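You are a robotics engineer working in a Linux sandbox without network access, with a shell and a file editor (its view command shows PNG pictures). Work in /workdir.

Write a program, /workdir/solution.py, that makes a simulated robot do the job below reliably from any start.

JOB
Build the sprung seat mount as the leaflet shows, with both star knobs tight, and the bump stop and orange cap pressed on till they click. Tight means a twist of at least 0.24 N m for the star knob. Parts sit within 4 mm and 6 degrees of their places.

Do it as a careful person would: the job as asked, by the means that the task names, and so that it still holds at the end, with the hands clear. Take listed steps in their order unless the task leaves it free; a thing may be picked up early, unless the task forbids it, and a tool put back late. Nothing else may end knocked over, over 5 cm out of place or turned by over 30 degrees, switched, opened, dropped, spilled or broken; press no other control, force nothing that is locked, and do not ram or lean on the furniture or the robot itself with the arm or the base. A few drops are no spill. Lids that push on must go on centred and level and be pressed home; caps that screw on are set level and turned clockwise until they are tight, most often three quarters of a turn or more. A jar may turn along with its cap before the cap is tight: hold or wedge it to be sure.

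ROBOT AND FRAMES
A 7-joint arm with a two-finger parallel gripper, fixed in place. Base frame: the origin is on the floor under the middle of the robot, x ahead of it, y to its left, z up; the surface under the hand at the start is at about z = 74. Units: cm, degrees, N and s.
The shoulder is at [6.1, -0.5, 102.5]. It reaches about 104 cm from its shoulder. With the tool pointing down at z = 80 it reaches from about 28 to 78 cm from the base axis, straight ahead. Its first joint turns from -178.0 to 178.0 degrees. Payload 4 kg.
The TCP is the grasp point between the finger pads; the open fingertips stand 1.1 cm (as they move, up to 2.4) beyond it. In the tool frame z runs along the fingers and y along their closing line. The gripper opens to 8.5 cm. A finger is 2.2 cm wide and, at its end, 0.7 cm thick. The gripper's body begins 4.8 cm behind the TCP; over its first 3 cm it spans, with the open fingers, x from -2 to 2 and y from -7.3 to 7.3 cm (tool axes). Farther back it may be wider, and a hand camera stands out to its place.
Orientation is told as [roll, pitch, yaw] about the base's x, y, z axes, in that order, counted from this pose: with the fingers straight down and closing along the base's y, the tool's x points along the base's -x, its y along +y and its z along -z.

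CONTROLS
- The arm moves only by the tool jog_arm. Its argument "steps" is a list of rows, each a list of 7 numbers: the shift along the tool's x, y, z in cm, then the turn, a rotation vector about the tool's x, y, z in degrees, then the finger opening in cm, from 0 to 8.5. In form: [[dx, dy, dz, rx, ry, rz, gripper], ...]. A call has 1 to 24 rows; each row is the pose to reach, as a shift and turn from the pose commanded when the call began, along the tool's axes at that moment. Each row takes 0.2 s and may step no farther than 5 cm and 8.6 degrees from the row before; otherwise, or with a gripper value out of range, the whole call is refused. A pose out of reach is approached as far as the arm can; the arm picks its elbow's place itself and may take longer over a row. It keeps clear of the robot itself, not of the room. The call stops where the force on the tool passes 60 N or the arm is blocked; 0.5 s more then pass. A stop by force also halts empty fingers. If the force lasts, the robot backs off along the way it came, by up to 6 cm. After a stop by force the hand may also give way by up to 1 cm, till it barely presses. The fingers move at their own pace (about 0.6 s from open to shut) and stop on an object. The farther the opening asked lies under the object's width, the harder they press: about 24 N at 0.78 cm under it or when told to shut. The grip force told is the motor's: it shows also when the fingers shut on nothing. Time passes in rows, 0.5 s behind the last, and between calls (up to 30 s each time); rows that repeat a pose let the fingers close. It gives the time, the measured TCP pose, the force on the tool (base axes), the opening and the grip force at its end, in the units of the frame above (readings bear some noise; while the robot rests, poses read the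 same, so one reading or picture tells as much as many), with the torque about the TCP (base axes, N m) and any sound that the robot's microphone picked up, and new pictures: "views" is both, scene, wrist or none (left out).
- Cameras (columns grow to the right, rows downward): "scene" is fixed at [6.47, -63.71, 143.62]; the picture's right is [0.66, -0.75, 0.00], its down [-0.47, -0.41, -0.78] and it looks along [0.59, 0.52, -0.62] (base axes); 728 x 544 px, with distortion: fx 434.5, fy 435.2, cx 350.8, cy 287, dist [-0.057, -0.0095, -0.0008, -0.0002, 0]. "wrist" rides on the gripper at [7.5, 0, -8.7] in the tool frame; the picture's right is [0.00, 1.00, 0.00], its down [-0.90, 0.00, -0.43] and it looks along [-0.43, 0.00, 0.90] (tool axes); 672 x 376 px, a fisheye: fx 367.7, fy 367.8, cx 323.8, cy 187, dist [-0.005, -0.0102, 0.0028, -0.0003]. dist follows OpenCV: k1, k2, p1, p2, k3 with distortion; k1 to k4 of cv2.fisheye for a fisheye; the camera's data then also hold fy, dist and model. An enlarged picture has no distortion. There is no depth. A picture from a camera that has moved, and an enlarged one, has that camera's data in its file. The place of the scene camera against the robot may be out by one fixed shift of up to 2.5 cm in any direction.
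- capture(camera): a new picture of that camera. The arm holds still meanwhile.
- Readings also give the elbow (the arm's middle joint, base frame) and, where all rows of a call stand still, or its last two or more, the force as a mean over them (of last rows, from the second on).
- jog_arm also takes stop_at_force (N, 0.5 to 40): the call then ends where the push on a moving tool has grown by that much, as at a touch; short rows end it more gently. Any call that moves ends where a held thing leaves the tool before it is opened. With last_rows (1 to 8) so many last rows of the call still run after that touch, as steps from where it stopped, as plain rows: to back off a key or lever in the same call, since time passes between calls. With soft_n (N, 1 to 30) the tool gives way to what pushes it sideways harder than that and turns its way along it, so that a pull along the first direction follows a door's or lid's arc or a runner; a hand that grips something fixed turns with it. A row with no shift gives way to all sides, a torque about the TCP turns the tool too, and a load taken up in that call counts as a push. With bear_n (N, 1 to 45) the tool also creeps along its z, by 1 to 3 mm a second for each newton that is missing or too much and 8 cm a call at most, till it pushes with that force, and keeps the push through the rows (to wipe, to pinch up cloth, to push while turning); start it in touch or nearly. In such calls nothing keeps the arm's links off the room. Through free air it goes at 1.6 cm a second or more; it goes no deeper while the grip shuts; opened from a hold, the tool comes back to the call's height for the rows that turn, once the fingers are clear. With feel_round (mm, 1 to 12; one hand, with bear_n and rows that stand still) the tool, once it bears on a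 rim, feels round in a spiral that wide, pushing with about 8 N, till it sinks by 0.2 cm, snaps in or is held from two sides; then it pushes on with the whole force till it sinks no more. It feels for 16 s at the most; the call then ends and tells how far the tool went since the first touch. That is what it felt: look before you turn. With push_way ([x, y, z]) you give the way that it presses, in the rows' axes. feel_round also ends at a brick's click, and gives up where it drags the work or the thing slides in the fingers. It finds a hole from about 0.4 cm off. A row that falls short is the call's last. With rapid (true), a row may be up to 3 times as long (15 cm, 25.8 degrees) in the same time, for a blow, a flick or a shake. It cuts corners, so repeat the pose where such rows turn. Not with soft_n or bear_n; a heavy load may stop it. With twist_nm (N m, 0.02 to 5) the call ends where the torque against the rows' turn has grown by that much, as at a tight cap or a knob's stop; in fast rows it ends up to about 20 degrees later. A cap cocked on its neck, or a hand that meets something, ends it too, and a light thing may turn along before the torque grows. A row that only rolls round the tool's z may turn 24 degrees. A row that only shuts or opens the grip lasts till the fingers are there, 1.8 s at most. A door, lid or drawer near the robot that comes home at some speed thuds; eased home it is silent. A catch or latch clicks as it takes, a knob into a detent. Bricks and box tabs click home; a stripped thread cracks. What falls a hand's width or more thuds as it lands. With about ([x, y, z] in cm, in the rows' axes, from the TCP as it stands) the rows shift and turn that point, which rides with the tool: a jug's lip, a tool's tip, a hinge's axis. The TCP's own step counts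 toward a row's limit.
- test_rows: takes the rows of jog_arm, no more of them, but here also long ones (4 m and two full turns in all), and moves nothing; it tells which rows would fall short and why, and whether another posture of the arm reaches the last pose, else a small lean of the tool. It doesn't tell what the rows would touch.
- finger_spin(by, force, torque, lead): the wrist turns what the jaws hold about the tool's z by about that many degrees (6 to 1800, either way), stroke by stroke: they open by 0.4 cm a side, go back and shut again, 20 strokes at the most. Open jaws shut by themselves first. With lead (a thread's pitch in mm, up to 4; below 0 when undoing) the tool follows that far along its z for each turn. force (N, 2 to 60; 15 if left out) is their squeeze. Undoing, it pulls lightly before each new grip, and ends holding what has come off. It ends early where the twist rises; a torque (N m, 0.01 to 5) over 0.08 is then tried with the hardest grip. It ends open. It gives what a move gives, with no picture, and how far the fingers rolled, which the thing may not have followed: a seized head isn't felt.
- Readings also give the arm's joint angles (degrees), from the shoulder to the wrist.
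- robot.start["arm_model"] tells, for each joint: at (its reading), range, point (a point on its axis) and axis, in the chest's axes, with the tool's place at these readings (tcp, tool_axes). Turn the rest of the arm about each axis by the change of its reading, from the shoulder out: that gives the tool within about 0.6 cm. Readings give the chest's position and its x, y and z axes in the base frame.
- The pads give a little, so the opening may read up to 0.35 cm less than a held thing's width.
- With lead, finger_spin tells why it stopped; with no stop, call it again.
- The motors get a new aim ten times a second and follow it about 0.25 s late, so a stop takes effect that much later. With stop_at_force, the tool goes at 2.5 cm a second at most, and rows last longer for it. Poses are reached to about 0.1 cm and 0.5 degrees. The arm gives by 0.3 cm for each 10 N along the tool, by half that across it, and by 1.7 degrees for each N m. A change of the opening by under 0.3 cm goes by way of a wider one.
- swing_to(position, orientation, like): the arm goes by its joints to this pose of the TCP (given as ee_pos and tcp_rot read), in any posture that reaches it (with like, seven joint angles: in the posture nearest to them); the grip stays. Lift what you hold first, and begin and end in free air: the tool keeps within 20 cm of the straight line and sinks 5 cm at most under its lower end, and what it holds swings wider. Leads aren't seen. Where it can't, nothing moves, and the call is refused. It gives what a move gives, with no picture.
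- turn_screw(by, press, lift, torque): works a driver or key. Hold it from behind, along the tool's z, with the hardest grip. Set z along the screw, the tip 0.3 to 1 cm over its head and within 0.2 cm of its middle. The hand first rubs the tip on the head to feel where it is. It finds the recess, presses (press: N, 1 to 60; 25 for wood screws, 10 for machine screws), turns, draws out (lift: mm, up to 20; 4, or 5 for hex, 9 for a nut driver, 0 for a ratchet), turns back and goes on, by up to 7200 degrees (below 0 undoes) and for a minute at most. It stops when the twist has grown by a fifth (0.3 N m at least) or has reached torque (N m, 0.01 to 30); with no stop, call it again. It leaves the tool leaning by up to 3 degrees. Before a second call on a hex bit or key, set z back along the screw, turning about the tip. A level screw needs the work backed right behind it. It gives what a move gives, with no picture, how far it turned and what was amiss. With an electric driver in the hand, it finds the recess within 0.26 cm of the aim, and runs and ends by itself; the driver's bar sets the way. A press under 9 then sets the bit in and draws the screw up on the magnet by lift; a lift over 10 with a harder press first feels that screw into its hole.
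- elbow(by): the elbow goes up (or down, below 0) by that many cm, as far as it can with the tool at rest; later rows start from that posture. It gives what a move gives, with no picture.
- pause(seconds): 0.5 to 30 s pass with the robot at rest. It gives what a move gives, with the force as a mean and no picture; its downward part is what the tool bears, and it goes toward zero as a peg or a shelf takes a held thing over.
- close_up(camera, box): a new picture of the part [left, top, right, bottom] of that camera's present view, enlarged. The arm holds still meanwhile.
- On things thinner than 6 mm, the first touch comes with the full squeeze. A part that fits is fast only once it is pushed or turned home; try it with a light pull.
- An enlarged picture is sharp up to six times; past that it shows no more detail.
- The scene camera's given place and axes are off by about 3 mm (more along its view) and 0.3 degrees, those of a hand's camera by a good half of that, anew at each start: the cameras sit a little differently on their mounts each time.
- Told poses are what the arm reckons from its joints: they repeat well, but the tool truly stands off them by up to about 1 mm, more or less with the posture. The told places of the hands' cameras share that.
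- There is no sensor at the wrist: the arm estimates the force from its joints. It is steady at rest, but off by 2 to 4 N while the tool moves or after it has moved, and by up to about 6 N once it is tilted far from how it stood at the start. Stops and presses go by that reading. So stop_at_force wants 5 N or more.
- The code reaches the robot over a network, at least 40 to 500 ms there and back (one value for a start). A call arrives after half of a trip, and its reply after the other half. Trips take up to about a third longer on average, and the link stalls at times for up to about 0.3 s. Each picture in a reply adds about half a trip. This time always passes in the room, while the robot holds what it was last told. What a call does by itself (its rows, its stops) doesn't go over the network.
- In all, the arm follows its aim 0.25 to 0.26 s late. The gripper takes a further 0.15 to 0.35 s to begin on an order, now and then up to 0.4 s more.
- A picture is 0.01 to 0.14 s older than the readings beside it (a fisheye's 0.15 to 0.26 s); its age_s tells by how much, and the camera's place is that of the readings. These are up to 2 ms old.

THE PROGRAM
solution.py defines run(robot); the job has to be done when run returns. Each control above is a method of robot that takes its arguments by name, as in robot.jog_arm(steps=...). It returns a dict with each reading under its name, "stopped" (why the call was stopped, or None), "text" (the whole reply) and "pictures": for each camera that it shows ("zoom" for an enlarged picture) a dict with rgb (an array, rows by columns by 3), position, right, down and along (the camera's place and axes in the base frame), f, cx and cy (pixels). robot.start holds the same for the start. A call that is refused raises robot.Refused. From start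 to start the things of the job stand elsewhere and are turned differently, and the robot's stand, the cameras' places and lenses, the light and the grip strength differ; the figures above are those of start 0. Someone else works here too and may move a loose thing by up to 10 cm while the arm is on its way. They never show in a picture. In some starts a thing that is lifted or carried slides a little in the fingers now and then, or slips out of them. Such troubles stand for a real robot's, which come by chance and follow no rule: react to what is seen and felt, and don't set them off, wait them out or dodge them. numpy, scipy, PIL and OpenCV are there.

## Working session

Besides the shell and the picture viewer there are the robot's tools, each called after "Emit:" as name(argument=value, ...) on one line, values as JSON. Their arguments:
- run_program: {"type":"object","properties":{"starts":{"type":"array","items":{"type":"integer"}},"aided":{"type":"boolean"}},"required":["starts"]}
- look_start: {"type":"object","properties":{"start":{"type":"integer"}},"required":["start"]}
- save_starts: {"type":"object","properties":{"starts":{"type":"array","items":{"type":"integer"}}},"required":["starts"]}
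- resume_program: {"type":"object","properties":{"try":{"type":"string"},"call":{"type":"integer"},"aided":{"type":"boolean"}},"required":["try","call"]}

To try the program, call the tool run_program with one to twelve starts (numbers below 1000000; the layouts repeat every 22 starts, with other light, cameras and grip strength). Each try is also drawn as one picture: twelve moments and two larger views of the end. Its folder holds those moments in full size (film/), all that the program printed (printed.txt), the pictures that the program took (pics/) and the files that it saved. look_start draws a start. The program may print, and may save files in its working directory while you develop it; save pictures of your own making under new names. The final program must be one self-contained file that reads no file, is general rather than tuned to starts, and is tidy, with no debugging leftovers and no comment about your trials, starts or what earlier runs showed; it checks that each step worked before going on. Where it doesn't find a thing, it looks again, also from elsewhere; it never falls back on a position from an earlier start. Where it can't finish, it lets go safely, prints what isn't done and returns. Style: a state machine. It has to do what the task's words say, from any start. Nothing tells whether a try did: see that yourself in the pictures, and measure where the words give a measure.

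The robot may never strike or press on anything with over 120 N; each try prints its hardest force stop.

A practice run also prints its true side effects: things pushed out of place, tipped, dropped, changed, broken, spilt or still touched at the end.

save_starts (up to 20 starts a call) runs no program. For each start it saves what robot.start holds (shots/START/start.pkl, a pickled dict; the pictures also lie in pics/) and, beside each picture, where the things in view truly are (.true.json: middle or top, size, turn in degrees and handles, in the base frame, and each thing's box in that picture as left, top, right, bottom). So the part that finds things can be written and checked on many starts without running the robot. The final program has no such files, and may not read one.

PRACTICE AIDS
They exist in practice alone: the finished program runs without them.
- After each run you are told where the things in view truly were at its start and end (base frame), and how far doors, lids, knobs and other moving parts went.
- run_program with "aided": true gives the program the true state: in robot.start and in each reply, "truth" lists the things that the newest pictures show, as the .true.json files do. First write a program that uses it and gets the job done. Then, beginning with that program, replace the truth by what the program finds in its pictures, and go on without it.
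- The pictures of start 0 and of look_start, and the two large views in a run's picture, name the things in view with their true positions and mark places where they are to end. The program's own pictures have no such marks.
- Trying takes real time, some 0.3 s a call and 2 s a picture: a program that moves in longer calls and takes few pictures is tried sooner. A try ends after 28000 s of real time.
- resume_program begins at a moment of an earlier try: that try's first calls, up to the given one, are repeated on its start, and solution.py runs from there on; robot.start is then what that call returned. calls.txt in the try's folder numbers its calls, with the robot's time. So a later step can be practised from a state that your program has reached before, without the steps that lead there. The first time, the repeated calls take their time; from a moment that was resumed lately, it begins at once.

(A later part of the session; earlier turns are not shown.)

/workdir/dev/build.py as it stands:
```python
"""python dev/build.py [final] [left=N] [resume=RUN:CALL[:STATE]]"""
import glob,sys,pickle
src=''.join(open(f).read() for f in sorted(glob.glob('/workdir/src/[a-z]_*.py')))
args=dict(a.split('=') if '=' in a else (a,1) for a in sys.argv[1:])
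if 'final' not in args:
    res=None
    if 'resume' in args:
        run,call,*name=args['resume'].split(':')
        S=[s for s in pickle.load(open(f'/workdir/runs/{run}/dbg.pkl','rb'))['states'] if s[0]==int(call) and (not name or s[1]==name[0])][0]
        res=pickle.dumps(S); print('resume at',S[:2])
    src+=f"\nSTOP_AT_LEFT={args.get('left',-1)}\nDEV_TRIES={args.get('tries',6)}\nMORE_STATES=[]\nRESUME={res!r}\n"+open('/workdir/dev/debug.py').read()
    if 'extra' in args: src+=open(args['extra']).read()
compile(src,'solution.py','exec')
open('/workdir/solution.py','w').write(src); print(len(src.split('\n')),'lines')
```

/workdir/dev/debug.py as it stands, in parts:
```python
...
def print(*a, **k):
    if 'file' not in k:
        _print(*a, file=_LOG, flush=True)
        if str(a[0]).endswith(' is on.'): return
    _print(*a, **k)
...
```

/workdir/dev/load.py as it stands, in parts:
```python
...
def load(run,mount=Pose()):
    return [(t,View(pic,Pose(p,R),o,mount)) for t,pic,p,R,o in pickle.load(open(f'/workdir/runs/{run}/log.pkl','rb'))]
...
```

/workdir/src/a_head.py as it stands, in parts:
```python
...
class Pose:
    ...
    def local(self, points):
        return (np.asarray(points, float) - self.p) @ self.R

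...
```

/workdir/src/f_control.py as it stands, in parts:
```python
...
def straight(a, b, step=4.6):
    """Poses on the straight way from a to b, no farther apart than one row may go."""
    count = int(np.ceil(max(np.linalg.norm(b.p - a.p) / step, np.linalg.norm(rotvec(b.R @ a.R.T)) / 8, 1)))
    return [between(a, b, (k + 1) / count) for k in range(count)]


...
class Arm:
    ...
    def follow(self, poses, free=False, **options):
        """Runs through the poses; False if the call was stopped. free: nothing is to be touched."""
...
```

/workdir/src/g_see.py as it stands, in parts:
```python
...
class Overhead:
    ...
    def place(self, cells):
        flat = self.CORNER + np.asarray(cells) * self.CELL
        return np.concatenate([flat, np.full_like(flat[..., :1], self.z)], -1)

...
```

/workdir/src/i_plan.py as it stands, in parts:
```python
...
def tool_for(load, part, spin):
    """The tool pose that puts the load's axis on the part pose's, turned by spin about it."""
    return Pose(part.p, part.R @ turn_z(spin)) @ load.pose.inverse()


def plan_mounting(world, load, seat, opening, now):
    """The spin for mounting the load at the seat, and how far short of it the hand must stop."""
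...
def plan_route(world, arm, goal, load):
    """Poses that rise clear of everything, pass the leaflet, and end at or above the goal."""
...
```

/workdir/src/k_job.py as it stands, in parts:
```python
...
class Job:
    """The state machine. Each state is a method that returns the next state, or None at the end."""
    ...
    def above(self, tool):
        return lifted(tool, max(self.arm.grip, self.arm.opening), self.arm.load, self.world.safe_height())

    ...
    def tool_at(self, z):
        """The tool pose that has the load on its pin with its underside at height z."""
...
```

Emit:
run_program(starts=[27,33,35,36,38,40,41])

```text
start 27: the program ran to its end; ended at 1012 s after 447 calls; force stops 0; side effects: none; picture: runs/027_start27/film.png
truly, at the start (base frame, cm): mount base middle [49.8, -2.4, 80.1], turned -91.0 degrees; spring seat middle [54.3, 42.7, 75.3], turned 100.0 degrees; coil spring middle [63.1, 6.6, 77.5], turned -163.0 degrees; guide bush middle [46.2, 43.8, 75.3], turned 177.0 degrees; rebound buffer middle [51.0, -33.6, 75.1], turned 10.0 degrees; spring seat middle [28.4, 28.7, 74.9], turned 81.0 degrees; coil spring middle [34.9, 41.4, 77.9], turned 74.0 degrees; guide bush middle [61.3, 19.3, 75.1], turned 153.0 degrees; rebound buffer middle [41.0, -23.7, 75.1], turned 71.0 degrees; bridge plate middle [32.0, -8.2, 78.0], turned -67.0 degrees; bearing race middle [60.7, -11.5, 74.4], turned -157.0 degrees; ball cage middle [58.3, -39.1, 74.8], turned 21.0 degrees; seat flange middle [53.5, -24.5, 75.4], turned -90.0 degrees; star knob middle [49.5, -40.7, 75.8], turned -156.0 degrees; star knob middle [46.3, -52.6, 75.4], turned -10.0 degrees; bump stop middle [39.2, 12.5, 76.0], turned 170.0 degrees
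truly, at the end (base frame, cm): mount base middle [49.8, -2.4, 80.1], turned -91.0 degrees; spring seat middle [49.7, -10.3, 75.7], turned 34.0 degrees; coil spring middle [49.7, -10.2, 79.1], turned -178.0 degrees; guide bush middle [49.9, 5.7, 82.5], turned 138.0 degrees; rebound buffer middle [49.6, -10.4, 84.6], turned 25.0 degrees; spring seat middle [49.9, 5.7, 75.7], turned 31.0 degrees; coil spring middle [49.9, 5.6, 79.1], turned 11.0 degrees; rebound buffer middle [50.0, 5.6, 84.7], turned 116.0 degrees; bridge plate middle [49.8, -2.5, 86.0], turned -91.0 degrees; bearing race middle [49.8, -2.5, 84.4], turned -153.0 degrees; seat flange middle [49.9, -2.5, 86.7], turned -75.0 degrees; star knob middle [49.9, 5.6, 86.8], turned 70.0 degrees; star knob middle [49.6, -10.4, 86.7], turned -170.0 degrees; bump stop middle [49.8, -2.4, 76.8], turned 156.0 degrees; pivot cap middle [49.8, -2.5, 88.6], turned -174.0 degrees; plate rest middle [35.0, 0.0, 74.7], turned -90.0 degrees
#416 search orange cap
The seat mount is built.
calls 447 pics 131 t 1012 real 1856 cpu 66 MB 340

start 33: the program ran to its end; ended at 1033 s after 468 calls; force stops 0; side effects: none; picture: runs/027_start33/film.png
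truly, at the start (base frame, cm): mount base middle [53.7, 33.5, 80.1], turned -41.0 degrees; spring seat middle [33.7, 41.1, 75.3], turned -132.0 degrees; coil spring middle [32.2, 65.2, 77.9], turned 26.0 degrees; guide bush middle [57.3, 50.5, 74.9], turned -81.0 degrees; rebound buffer middle [44.7, 14.7, 74.7], turned 122.0 degrees; spring seat middle [21.0, 48.5, 75.3], turned -149.0 degrees; coil spring middle [17.2, 66.0, 77.5], turned 165.0 degrees; guide bush middle [30.3, 55.3, 75.3], turned -153.0 degrees; rebound buffer middle [57.0, 15.9, 74.7], turned 180.0 degrees; bridge plate middle [46.0, 24.8, 78.0], turned -45.0 degrees; bearing race middle [67.5, 38.9, 74.4], turned -153.0 degrees; ball cage middle [93.3, 2.2, 74.4], turned -64.0 degrees; seat flange middle [68.6, 16.6, 75.4], turned -126.0 degrees; star knob middle [76.8, -9.7, 75.4], turned 132.0 degrees; star knob middle [88.0, 28.4, 75.4], turned 37.0 degrees; bump stop middle [38.8, 51.7, 76.4], turned -27.0 degrees
truly, at the end (base frame, cm): mount base middle [53.6, 33.3, 80.1], turned -43.0 degrees; spring seat middle [47.7, 38.7, 75.7], turned -149.0 degrees; rebound buffer middle [47.8, 38.7, 84.7], turned 138.0 degrees; spring seat middle [59.5, 27.9, 75.7], turned 171.0 degrees; coil spring middle [47.7, 38.8, 79.1], turned 120.0 degrees; rebound buffer middle [59.5, 27.9, 84.6], turned -175.0 degrees; bridge plate middle [53.7, 33.3, 86.0], turned -43.0 degrees; seat flange middle [53.7, 33.4, 86.7], turned -105.0 degrees; star knob middle [59.5, 27.9, 86.7], turned -102.0 degrees; star knob middle [47.7, 38.7, 86.8], turned -130.0 degrees; pivot cap middle [53.7, 33.3, 88.6], turned -104.0 degrees; plate rest middle [46.0, 24.8, 74.7], turned -45.0 degrees; kitting tray middle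 [31.9, 51.8, 74.7], turned -43.0 degrees; leaflet middle [69.9, 66.1, 87.3], turned -35.0 degrees; kitting tray middle [74.6, 11.0, 74.7], turned -45.0 degrees
#275 set_down star knob
#350 STOP it turns too hard, or the strokes slip, at about 0.49 N m
#385 make_room ball cage
#385 nudge ball cage
The seat mount is built.
calls 468 pics 133 t 1033 real 1823 cpu 62 MB 346

start 35: the program ran to its end; ended at 1059 s after 438 calls; force stops 0; side effects: none; picture: runs/027_start35/film.png
truly, at the start (base frame, cm): mount base middle [49.3, 32.0, 80.1], turned -40.0 degrees; spring seat middle [32.1, 73.0, 74.9], turned 46.0 degrees; coil spring middle [23.1, 55.9, 77.9], turned -114.0 degrees; guide bush middle [29.4, 51.5, 75.3], turned 5.0 degrees; rebound buffer middle [79.0, 2.0, 74.7], turned 153.0 degrees; spring seat middle [19.4, 45.6, 75.3], turned 18.0 degrees; coil spring middle [22.9, 75.8, 77.5], turned 13.0 degrees; guide bush middle [47.9, 48.8, 74.9], turned -41.0 degrees; rebound buffer middle [63.2, 7.9, 75.1], turned -20.0 degrees; bridge plate middle [47.1, 13.0, 78.0], turned 141.0 degrees; bearing race middle [80.4, 13.8, 74.8], turned 59.0 degrees; ball cage middle [77.2, -7.2, 74.4], turned 76.0 degrees; seat flange middle [69.4, 17.2, 75.4], turned -134.0 degrees; star knob middle [59.2, 2.9, 75.8], turned 54.0 degrees; star knob middle [68.4, 1.5, 75.8], turned -151.0 degrees; bump stop middle [56.4, 49.6, 76.0], turned -109.0 degrees
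truly, at the end (base frame, cm): mount base middle [49.3, 32.0, 80.1], turned -40.0 degrees; spring seat middle [55.4, 26.9, 75.7], turned 5.0 degrees; coil spring middle [43.2, 37.2, 79.1], turned -144.0 degrees; rebound buffer middle [55.5, 26.9, 84.7], turned 158.0 degrees; spring seat middle [43.1, 37.2, 75.7], turned -13.0 degrees; coil spring middle [55.5, 26.9, 79.1], turned -39.0 degrees; rebound buffer middle [43.1, 37.1, 84.6], turned 19.0 degrees; bridge plate middle [49.2, 32.1, 86.0], turned 140.0 degrees; seat flange middle [49.2, 32.0, 86.7], turned -112.0 degrees; star knob middle [55.4, 26.9, 86.8], turned 8.0 degrees; star knob middle [43.1, 37.2, 86.7], turned 39.0 degrees; bump stop middle [49.3, 32.0, 76.8], turned -110.0 degrees; pivot cap middle [49.2, 32.1, 88.6], turned -164.0 degrees; plate rest middle [37.7, 23.9, 74.7], turned -45.0 degrees; kitting tray middle [66.3, 10.0, 74.7], turned -45.0 degrees; leaflet middle [66.9, 63.7, 87.3], turned -37.0 degrees
#294 STOP it turns too hard, or the strokes slip, at about 0.37 N m
The seat mount is built.
calls 438 pics 125 t 1058 real 1840 cpu 65 MB 349

start 36: the program ran to its end; ended at 1163 s after 437 calls; force stops 0; side effects: none; picture: runs/027_start36/film.png
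truly, at the start (base frame, cm): mount base middle [43.5, 35.7, 80.1], turned -42.0 degrees; spring seat middle [20.8, 53.5, 75.3], turned 144.0 degrees; coil spring middle [13.1, 57.4, 77.9], turned 48.0 degrees; guide bush middle [27.1, 35.8, 74.9], turned 15.0 degrees; rebound buffer middle [59.6, 36.5, 74.7], turned -41.0 degrees; spring seat middle [6.1, 50.9, 75.3], turned 105.0 degrees; coil spring middle [22.4, 29.4, 77.5], turned -29.0 degrees; guide bush middle [9.3, 68.5, 74.9], turned 16.0 degrees; rebound buffer middle [63.5, 1.2, 75.1], turned 58.0 degrees; bridge plate middle [37.6, 23.1, 78.0], turned -36.0 degrees; bearing race middle [73.7, 25.5, 74.4], turned 26.0 degrees; ball cage middle [36.0, 14.0, 74.4], turned -143.0 degrees; seat flange middle [56.8, 19.1, 75.4], turned 138.0 degrees; star knob middle [44.9, 0.0, 75.4], turned 2.0 degrees; star knob middle [62.2, -10.2, 75.4], turned 90.0 degrees; bump stop middle [44.9, 50.9, 76.0], turned -102.0 degrees
truly, at the end (base frame, cm): mount base middle [43.3, 35.6, 80.1], turned -42.0 degrees; spring seat middle [49.3, 30.3, 75.7], turned 115.0 degrees; coil spring middle [49.3, 30.2, 79.1], turned 7.0 degrees; rebound buffer middle [37.5, 41.0, 84.7], turned -25.0 degrees; spring seat middle [37.4, 41.0, 75.7], turned 74.0 degrees; coil spring middle [37.4, 41.0, 79.1], turned -29.0 degrees; rebound buffer middle [49.3, 30.2, 84.6], turned 96.0 degrees; bridge plate middle [43.4, 35.6, 86.0], turned -42.0 degrees; seat flange middle [43.5, 35.7, 86.7], turned 158.0 degrees; star knob middle [37.4, 41.0, 86.8], turned -167.0 degrees; star knob middle [49.3, 30.2, 86.7], turned -73.0 degrees; bump stop middle [43.3, 35.6, 76.8], turned -139.0 degrees; pivot cap middle [43.4, 35.6, 88.6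], turned 54.0 degrees; plate rest middle [31.8, 24.8, 74.7], turned -45.0 degrees; leaflet middle [65.0, 56.9, 87.3], turned -35.0 degrees; kitting tray middle [60.5, 11.0, 74.7], turned -45.0 degrees
#330 STOP it turns too hard, or the strokes slip, at about 0.53 N m
The seat mount is built.
calls 437 pics 125 t 1163 real 1953 cpu 63 MB 347

start 38: the program ran to its end; ended at 975 s after 445 calls; force stops 0; side effects: none; picture: runs/027_start38/film.png
truly, at the start (base frame, cm): mount base middle [54.9, -18.8, 80.1], turned -177.0 degrees; spring seat middle [55.0, 5.6, 75.3], turned 174.0 degrees; coil spring middle [47.6, 19.6, 77.9], turned 179.0 degrees; guide bush middle [46.3, -5.8, 74.9], turned 12.0 degrees; rebound buffer middle [37.5, -28.7, 74.7], turned 9.0 degrees; spring seat middle [53.8, 12.7, 75.3], turned -97.0 degrees; coil spring middle [64.5, -4.7, 77.5], turned 36.0 degrees; guide bush middle [44.5, 27.4, 75.3], turned 158.0 degrees; rebound buffer middle [29.8, -30.8, 74.7], turned 78.0 degrees; bridge plate middle [34.6, -13.4, 78.0], turned -86.0 degrees; bearing race middle [40.1, -38.1, 74.8], turned -19.0 degrees; ball cage middle [39.2, -45.1, 74.8], turned 95.0 degrees; seat flange middle [59.0, -42.1, 75.4], turned -118.0 degrees; star knob middle [28.6, -54.0, 75.4], turned 76.0 degrees; star knob middle [55.7, -57.8, 75.8], turned -71.0 degrees; bump stop middle [66.6, 22.8, 76.0], turned -119.0 degrees
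truly, at the end (base frame, cm): mount base middle [54.8, -18.8, 80.1], turned -176.0 degrees; spring seat middle [62.8, -18.2, 75.7], turned 155.0 degrees; coil spring middle [62.8, -18.1, 79.1], turned 141.0 degrees; rebound buffer middle [46.9, -19.2, 84.7], turned 18.0 degrees; spring seat middle [46.8, -19.2, 75.7], turned -131.0 degrees; coil spring middle [46.9, -19.2, 79.1], turned 2.0 degrees; guide bush middle [46.9, -19.2, 82.5], turned 101.0 degrees; rebound buffer middle [62.8, -18.2, 84.6], turned 119.0 degrees; bridge plate middle [54.8, -18.7, 86.0], turned 4.0 degrees; bearing race middle [54.9, -18.7, 84.4], turned 21.0 degrees; seat flange middle [54.9, -18.7, 86.7], turned -104.0 degrees; star knob middle [62.8, -18.3, 86.7], turned 151.0 degrees; star knob middle [46.9, -19.2, 86.8], turned 132.0 degrees; bump stop middle [54.8, -18.8, 76.8], turned -157.0 degrees; pivot cap middle [54.8, -18.7, 88.6], turned 91.0 degrees; plate rest middle [34.6, -13.4, 74.7], turned -86.0 degrees
The seat mount is built.
calls 445 pics 130 t 975 real 1834 cpu 64 MB 365

start 40: the program ran to its end; ended at 970 s after 437 calls; force stops 0; side effects: none; picture: runs/027_start40/film.png
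truly, at the start (base frame, cm): mount base middle [44.8, 34.7, 80.1], turned -44.0 degrees; spring seat middle [9.8, 47.6, 75.3], turned -75.0 degrees; coil spring middle [39.3, 61.2, 77.5], turned -80.0 degrees; guide bush middle [27.6, 43.0, 75.3], turned 67.0 degrees; rebound buffer middle [54.0, 41.8, 74.7], turned 3.0 degrees; spring seat middle [14.9, 71.7, 74.9], turned 175.0 degrees; coil spring middle [32.4, 57.1, 77.9], turned -150.0 degrees; guide bush middle [49.0, 51.8, 74.9], turned -37.0 degrees; rebound buffer middle [76.6, 29.2, 74.7], turned 38.0 degrees; bridge plate middle [33.6, 21.8, 78.0], turned -95.0 degrees; bearing race middle [65.1, 33.8, 74.4], turned 168.0 degrees; ball cage middle [47.5, 16.3, 74.4], turned 144.0 degrees; seat flange middle [57.2, 9.6, 75.4], turned -28.0 degrees; star knob middle [57.8, -11.6, 75.4], turned -151.0 degrees; star knob middle [52.1, -0.2, 75.8], turned 30.0 degrees; bump stop middle [14.7, 41.0, 76.4], turned -41.0 degrees
truly, at the end (base frame, cm): mount base middle [44.8, 34.7, 80.1], turned -44.0 degrees; spring seat middle [39.0, 40.4, 75.7], turned -111.0 degrees; coil spring middle [50.6, 29.2, 79.1], turned -113.0 degrees; rebound buffer middle [39.0, 40.4, 84.7], turned 9.0 degrees; spring seat middle [50.6, 29.2, 75.7], turned 124.0 degrees; coil spring middle [39.1, 40.4, 79.1], turned -169.0 degrees; rebound buffer middle [50.6, 29.2, 84.6], turned 64.0 degrees; bridge plate middle [44.9, 34.8, 86.0], turned -44.0 degrees; seat flange middle [44.9, 34.8, 86.7], turned 4.0 degrees; star knob middle [50.5, 29.2, 86.7], turned 117.0 degrees; star knob middle [39.0, 40.3, 86.8], turned -117.0 degrees; bump stop middle [44.8, 34.7, 76.8], turned -79.0 degrees; pivot cap middle [44.9, 34.8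, 88.6], turned -72.0 degrees; plate rest middle [33.7, 26.7, 74.7], turned -72.0 degrees; leaflet middle [66.2, 55.8, 87.3], turned -48.0 degrees; kitting tray middle [21.6, 49.9, 74.7], turned -45.0 degrees
The seat mount is built.
calls 437 pics 125 t 970 real 1802 cpu 64 MB 398

start 41: the program ran to its end; ended at 1069 s after 476 calls; force stops 0; side effects: none; picture: runs/027_start41/film.png
truly, at the start (base frame, cm): mount base middle [53.9, 32.0, 80.1], turned -43.0 degrees; spring seat middle [28.1, 66.7, 75.3], turned 142.0 degrees; coil spring middle [37.5, 32.6, 77.5], turned -139.0 degrees; guide bush middle [33.4, 26.6, 74.9], turned -53.0 degrees; rebound buffer middle [49.2, 7.3, 74.7], turned -151.0 degrees; spring seat middle [17.7, 50.1, 75.3], turned 74.0 degrees; coil spring middle [22.9, 60.6, 77.9], turned -87.0 degrees; guide bush middle [56.7, 48.4, 74.9], turned 170.0 degrees; rebound buffer middle [66.0, -15.3, 74.7], turned 34.0 degrees; bridge plate middle [51.7, 15.9, 78.0], turned -38.0 degrees; bearing race middle [68.3, -5.3, 74.8], turned 110.0 degrees; ball cage middle [63.7, 1.2, 74.8], turned -134.0 degrees; seat flange middle [72.6, 18.9, 75.4], turned -2.0 degrees; star knob middle [80.4, 3.1, 75.8], turned 56.0 degrees; star knob middle [74.5, 31.5, 75.4], turned 63.0 degrees; bump stop middle [35.4, 47.0, 76.4], turned 137.0 degrees
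truly, at the end (base frame, cm): mount base middle [53.7, 31.8, 80.1], turned -46.0 degrees; spring seat middle [59.3, 26.0, 75.7], turned 100.0 degrees; coil spring middle [59.4, 26.1, 79.1], turned -14.0 degrees; rebound buffer middle [48.3, 37.6, 84.7], turned -118.0 degrees; spring seat middle [48.1, 37.6, 75.7], turned 26.0 degrees; coil spring middle [48.1, 37.6, 79.1], turned -109.0 degrees; rebound buffer middle [59.3, 26.1, 84.6], turned 77.0 degrees; bridge plate middle [53.8, 31.9, 86.0], turned -46.0 degrees; seat flange middle [53.7, 31.9, 86.7], turned 18.0 degrees; star knob middle [59.2, 26.1, 86.7], turned -162.0 degrees; star knob middle [48.2, 37.6, 86.8], turned -136.0 degrees; bump stop middle [53.7, 31.8, 76.8], turned 86.0 degrees; pivot cap middle [53.8, 31.9, 88.6], turned -74.0 degrees; plate rest middle [44.7, 17.3, 74.7], turned -27.0 degrees; leaflet middle [79.0, 48.5, 87.3], turned -43.0 degrees; kitting tray middle [71.1, 7.5, 74.7], turned -45.0 degrees
#109 STOP stopped in row 3: the held thing left the tool; the commanded pose is now the measured one
The coil spring slipped out of the fingers.
#151 set_down coil spring
#368 STOP it turns too hard, or the strokes slip, at about 0.50 N m
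The seat mount is built.
calls 476 pics 135 t 1068 real 1854 cpu 65 MB 368
```

```bash
cd /workdir && grep -ho "heard: [a-z ,]*" runs/02[347]_*/log.txt | sort | uniq -c; grep -A14 "== tighten" runs/027_start35/log.txt | cut -c1-330; grep -h "tighten" runs/02[347]_*/log.txt | grep -o "about [0-9.]* N m\|torque asked.\{0,60\}" | sort | uniq -c
```

```text
     40 heard: snap
== tighten #287 star knob try 1
   #288 t520 rise<tighten p[43.03 37.12 92.25] F[ 0.1 -1.7  1.5] op5.44 g0 q3 -10 q7 -96
   #289 t524 travel<tighten p[43.04 37.16 92.31] F[-0.4 -2.  -0.2] op5.44 g0 q3 -33 q7 -17
   picture 85 #290 tighten f397
   fit_base [49.17 32.08 73.96] 140.21 sup 0.79 framed 1.00 seen 0.44 ev 241
   picture 86 #291 tighten f1423
   fit_on_pin star knob at[ 7.98  0.06 11.94] axis[-0. -0.  1.] sup 0.99 agr 0.99 seen 1.00 ev 76
   colour_share 0.8449612403100775
   #292 t528 feel_to<tighten p[43.03 37.25 89.19] F[ 0.7 -1.2  1.3] op5.44 g0 q3 -32 q7 -18
   #293 t594 tighten<<module> p[43.06 37.18 89.  ] F[-0.1 -0.5  0.2] op5.76 g0 q3 44 q7 -175 fingers rolled: 920.0 strokes: 6
   #294 t662 tighten<<module> p[43.11 37.17 88.89] F[0.  0.1 0.3] op5.76 g0 q3 20 q7 -104 fingers rolled: 615.0 strokes: 6 stopped: it turns too hard, or the strokes slip, at about 0.37 N m
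#294 STOP it turns too hard, or the strokes slip, at about 0.37 N m
   #295 t677 tighten<<module> p[43.12 37.16 88.92] F[ 0.6 -0.6  1.3] op5.08 g0 q3 15 q7 -88 fingers rolled: 36.0 strokes: 2 stopped: the twist at the wrist rose to the torque asked for
   #296 t679 set_grip<tighten p[43.11 37.16 88.92] F[ 0.7 -0.5  1.3] op5.76 g0 q3 15 q7 -88
   #297 t680 rise<tighten p[43.04 37.15 92.54] F[ 0.1 -1.1  0.3] op5.76 g0 q3 15 q7 -89
--
== tighten #324 star knob try 1
   #325 t737 rise<tighten p[55.37 26.86 92.31] F[-0.1 -1.5  1.3] op5.44 g0 q3 28 q7 -104
   #326 t741 travel<tighten p[55.36 26.88 92.33] F[ 0.4 -0.2  0.4] op5.44 g0 q3 -2 q7 -1
   picture 94 #327 tighten f496
   fit_base [49.16 32.04 73.96] 140.29 sup 0.69 framed 1.00 seen 0.39 ev 183
   fit_base [49.16 32.04 73.96] 140.29 sup 0.69 framed 1.00 seen 0.39 ev 183
   picture 95 #328 tighten f1462
   fit_on_pin star knob at[-8.    0.02 11.91] axis[-0. -0.  1.] sup 0.99 agr 0.99 seen 1.00 ev 81
   colour_share 0.803030303030303
   #329 t745 feel_to<tighten p[55.3  26.98 89.09] F[-0.1 -0.8 -0.5] op5.44 g0 q3 -2 q7 -1
   #330 t810 tighten<<module> p[55.36 26.93 88.77] F[-0.8 -0.3 -1.1] op5.04 g0 q3 41 q7 -169 fingers rolled: 910.0 strokes: 6
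   #331 t876 tighten<<module> p[55.36 26.91 88.68] F[ 0.6 -1.2  0.1] op4.96 g0 q3 5 q7 -45 fingers rolled: 553.0 strokes: 6 stopped: the twist at the wrist rose to the torque asked for
   #332 t888 tighten<<module> p[55.37 26.91 88.7 ] F[-0.6 -2.2  0.3] op5.08 g0 q3 6 q7 -47 fingers rolled: 1.0 strokes: 2 stopped: the twist at the wrist rose to the torque asked for
   #333 t890 set_grip<tighten p[55.37 26.91 88.69] F[-0.5 -2.6  0.1] op5.76 g0 q3 6 q7 -47
   #334 t891 rise<tighten p[55.4  26.94 92.55] F[-0.7 -1.1  0.8] op5.76 g0 q3 6 q7 -47
      1 about 0.27 N m
      2 about 0.37 N m
      1 about 0.39 N m
      1 about 0.41 N m
      1 about 0.44 N m
      1 about 0.45 N m
      2 about 0.49 N m
      2 about 0.50 N m
      1 about 0.51 N m
      1 about 0.53 N m
      1 about 0.57 N m
     72 torque asked for
```

View /workdir/runs/027_start41/film.png

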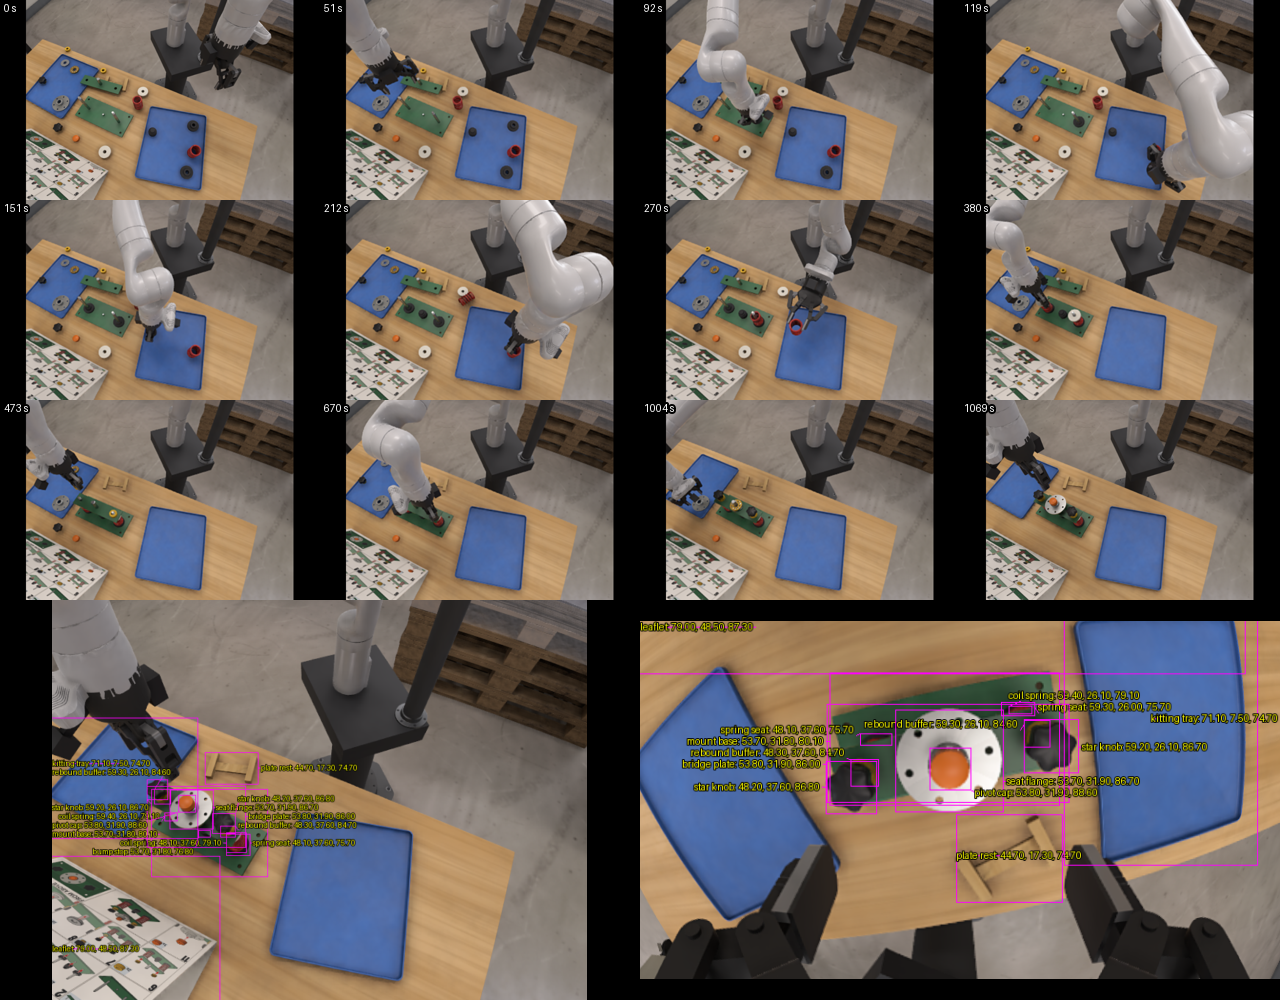

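```bash
cd /workdir && for f in runs/027_*/log.txt; do grep -A6 "== verify.*star knob" $f | grep fit_on_pin | cut -c1-75 | tr '\n' '|'; echo; done; grep -B3 -A8 "0.27 N m" runs/02[347]_*/log.txt | cut -d- -f2- | cut -c1-250 | head -24; sed -n '/== find #/,$p' runs/027_start33/log.txt | grep -A45 "== make_room" | cut -c1-200
```

```text
   fit_on_pin star knob at[ 8.02 -0.   11.42] axis[0.   0.01 1.  ] sup 0.99|   fit_on_pin star knob at[-8.03  0.   11.34] axis[-0.  0.  1.] sup 0.99 ag|
   fit_on_pin star knob at[ 8.    0.03 11.31] axis[-0.  0.  1.] sup 1.00 ag|   fit_on_pin star knob at[-7.97  0.13 12.18] axis[-0.  0.  1.] sup 0.44 ag|
   fit_on_pin star knob at[ 7.98  0.03 11.24] axis[0.01 0.01 1.  ] sup 1.00|   fit_on_pin star knob at[-7.98  0.01 11.25] axis[0.01 0.01 1.  ] sup 1.00|
   fit_on_pin star knob at[ 7.99  0.08 11.27] axis[ 0. -0.  1.] sup 1.00 ag|   fit_on_pin star knob at[-8.03  0.04 11.17] axis[-0.01 -0.    1.  ] sup 0|
   fit_on_pin star knob at[ 8.01 -0.04 11.26] axis[0.01 0.01 1.  ] sup 0.98|   fit_on_pin star knob at[-8.11  0.04 11.26] axis[-0.    0.01  1.  ] sup 0|
   fit_on_pin star knob at[ 8.03  0.01 11.19] axis[0.01 0.01 1.  ] sup 0.98|   fit_on_pin star knob at[-7.98  0.05 11.19] axis[ 0.01 -0.01  1.  ] sup 1|
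   fit_on_pin star knob at[ 8.03 -0.01 11.27] axis[-0.    0.01  1.  ] sup 1|   fit_on_pin star knob at[-7.91 -0.   13.05] axis[0.01 0.01 1.  ] sup 0.38|
   colour_share 0.8521400778210116
   #291 t466 feel_to<tighten p[46.21 31.9  89.21] F[-0.5  0.5 -0.6] op5.4 g0 q3 -29 q7 -16
   #292 t531 tighten<<module> p[46.16 31.93 88.97] F[-0.3  0.3 -1. ] op5.75 g0 q3 44 q7 -175 fingers rolled: 920.0 strokes: 6
0.7  1.4 -0.7] op5.81 g0 q3 16 q7 -89 fingers rolled: 590.0 strokes: 6 stopped: it turns too hard, or the strokes slip, at about 0.27 N m
runs/024_start4/log.txt:#293 STOP it turns too hard, or the strokes slip, at about 0.27 N m
   #294 t599 set_grip<tighten p[46.12 31.93 88.78] F[-0.4  1.3 -0.7] op5.81 g0 q3 16 q7 -89
   #295 t600 rise<tighten p[46.09 31.91 92.59] F[ 0.   1.2 -0.3] op5.81 g0 q3 17 q7 -90
   cpu 0.7
== verify #295 star knob try 1
   #296 t602 verify<<module> p[46.1  31.94 97.35] F[-0.4  1.5 -2.1] op8.48 g0 q3 17 q7 -91
   picture 87 #297 verify f1887
   fit_on_pin star knob at[ 8.05  0.05 11.2 ] axis[ 0. -0.  1.] sup 1.00 agr 1.00 seen 1.00 ev 75
   colour_share 0.823076923076923
== make_room #385 ball cage try 1
#385 make_room ball cage
   cpu 0.0
== nudge #385 ball cage try 1
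#385 nudge ball cage
   #386 t914 travel<nudge p[92.85  2.2  92.03] F[0.5 0.5 0. ] op0.0 g35 q3 -3 q7 -1
   #387 t920 feel_to<nudge p[92.89  2.12 77.83] F[ 0.9  1.2 -0.4] op0.0 g35 q3 -2 q7 -2
   #388 t922 feel_to<sink p[92.89  2.13 76.84] F[1.2 1.3 2.1] op0.0 g35 q3 -2 q7 -2
   #389 t923 nudge<<module> p[92.95  2.13 76.85] F[-0.1  0.9  4.7] op0.0 g35 q3 -2 q7 -2
   #390 t925 feel_to<nudge p[90.05  1.47 76.69] F[3.4 2.3 3. ] op0.0 g35 q3 -2 q7 -2
   #391 t927 rise<nudge p[89.94  1.37 93.11] F[0.  1.  0.2] op0.0 g35 q3 -3 q7 -1
   #392 t928 set_grip<nudge p[89.95  1.37 93.1 ] F[0.1 0.8 0.1] op8.48 g0 q3 -3 q7 -1
   cpu 0.1
== choose #392 ball cage try 1
   cpu 0.0
== find #392 ball cage try 2
   #393 t930 travel<look p[80.76  1.55 92.01] F[ 0.6 -0.6  0.6] op8.48 g0 q3 -3 q7 -2
   picture 112 #394 find f363
   fit_base [53.59 33.36 74.  ] 137.29 sup 0.00 framed 0.00 seen 0.00 ev 0
   picture 113 #395 find f1507
   plan_grasp ball cage [90.7  1.4 74.3] t0 s1.88 d52 -> [  1.01  84.5   76.51  -8.57 -22.85 -20.98] op 6.5 w 4.75 cost 6.87
   - ball cage [91.9  1.8 74.2] t2 s1.92 d0
   + ball cage [90.7  1.4 74.3] t0 s1.88 d52
   + guide bush [86.2  5.5 76.9] t91 s1.32 d46
   cpu 1.2
== approach #395 ball cage try 2
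   #396 t933 travel<approach p[87.68  1.52 91.97] F[ 0.4 -0.4 -0.2] op6.6 g0 q3 7 q7 -25
   #397 t939 feel_to<approach p[90.41  1.47 80.48] F[0.3 0.6 1.4] op6.6 g0 q3 8 q7 -26
   picture 114 #398 approach f1389
   cpu 0.1
== close_on #398 ball cage try 2
   #399 t940 close_on<<module> p[90.55  1.46 80.5 ] F[-0.1  1.1  0.4] op6.6 g0 q3 8 q7 -26
   #400 t942 feel_to<sink p[90.48  1.48 76.52] F[1.2 1.6 0.2] op6.6 g0 q3 8 q7 -27
   #401 t944 set_grip<close_on p[90.48  1.48 76.55] F[0.8 1.7 0.5] op4.64 g39 q3 8 q7 -27
   - ball cage [90.7  1.5 74.3] t1 s1.88 d52
   cpu 0.0
== lift #401 ball cage try 2
   #402 t945 feel_to<lift p[90.49  1.48 79.04] F[ 1.   0.1 -0.9] op4.64 g38 q3 8 q7 -26
   #403 t947 rise<lift p[86.9   1.42 93.04] F[ 1.2  0.6 -1.9] op4.64 g38 q3 7 q7 -25
   picture 115 #404 lift f1195
   fit_load ball cage at[-0.87 -0.02  2.46] axis[ 0.42 -0.   -0.91] sup 0.84 agr 0.86 seen 0.97 ev 108
   cpu 0.1
== carry #404 ball cage try 2
   plan_mounting [250, np.float64(0.0)]
   #405 t951 travel<carry p[49.7  32.85 93.08] F[ 0.7  0.  -0.6] op4.64 g38 q3 8 q7 -51
   picture 116 #406 carry f568
```

```bash
cd /workdir && cat > dev/sabotage2.py <<'EOF'

# ---- DEV: parts are let fall from carrying height, to practise the recovery
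_rng = np.random.default_rng()
P_CARRY, P_INSERT = 0.15, 0.2
def _drop(self, way, where):
    arm = self.arm
    k = int(_rng.integers(len(way)))
    if k > 2: arm.follow(way[:k - 2], free=True)
    print(f'#{_CALLS[0]} DROP {arm.load.kind.name} {where} at base', np.round(self.world.base.local((way[k] @ arm.load.pose).p), 1))
    self.step.dropped = True
    arm.load = None; arm.grip = min(arm.opening + 0.6, 8.5)
    arm.follow(way[max(k - 2, 0):k + 1] + [way[k]] * 2)
    return self.after_loss
_carry, _insert = Job.carry, Job.insert
def _sab_carry(self):
    arm, step, world = self.arm, self.step, self.world
    if not getattr(step, 'dropped', False) and _rng.random() < P_CARRY:
        plan = plan_mounting(world, arm.load, self.place(step.z), arm.opening, arm.aim)
        if plan: return _drop(self, plan_route(world, arm, tool_for(arm.load, self.place(step.mouth + 1.0), plan[0]), arm.load), 'carry')
    return _carry(self)
def _sab_insert(self):
    arm, step = self.arm, self.step
    if not getattr(step, 'dropped', False) and _rng.random() < P_INSERT:
        return _drop(self, straight(arm.aim, self.above(self.tool_at(step.mouth + 0.5)), 0.7), 'insert')
    return _insert(self)
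Job.carry, Job.insert = _sab_carry, _sab_insert
EOF
python dev/build.py tries=12 extra=dev/sabotage2.py
```

```text
2403 lines
```

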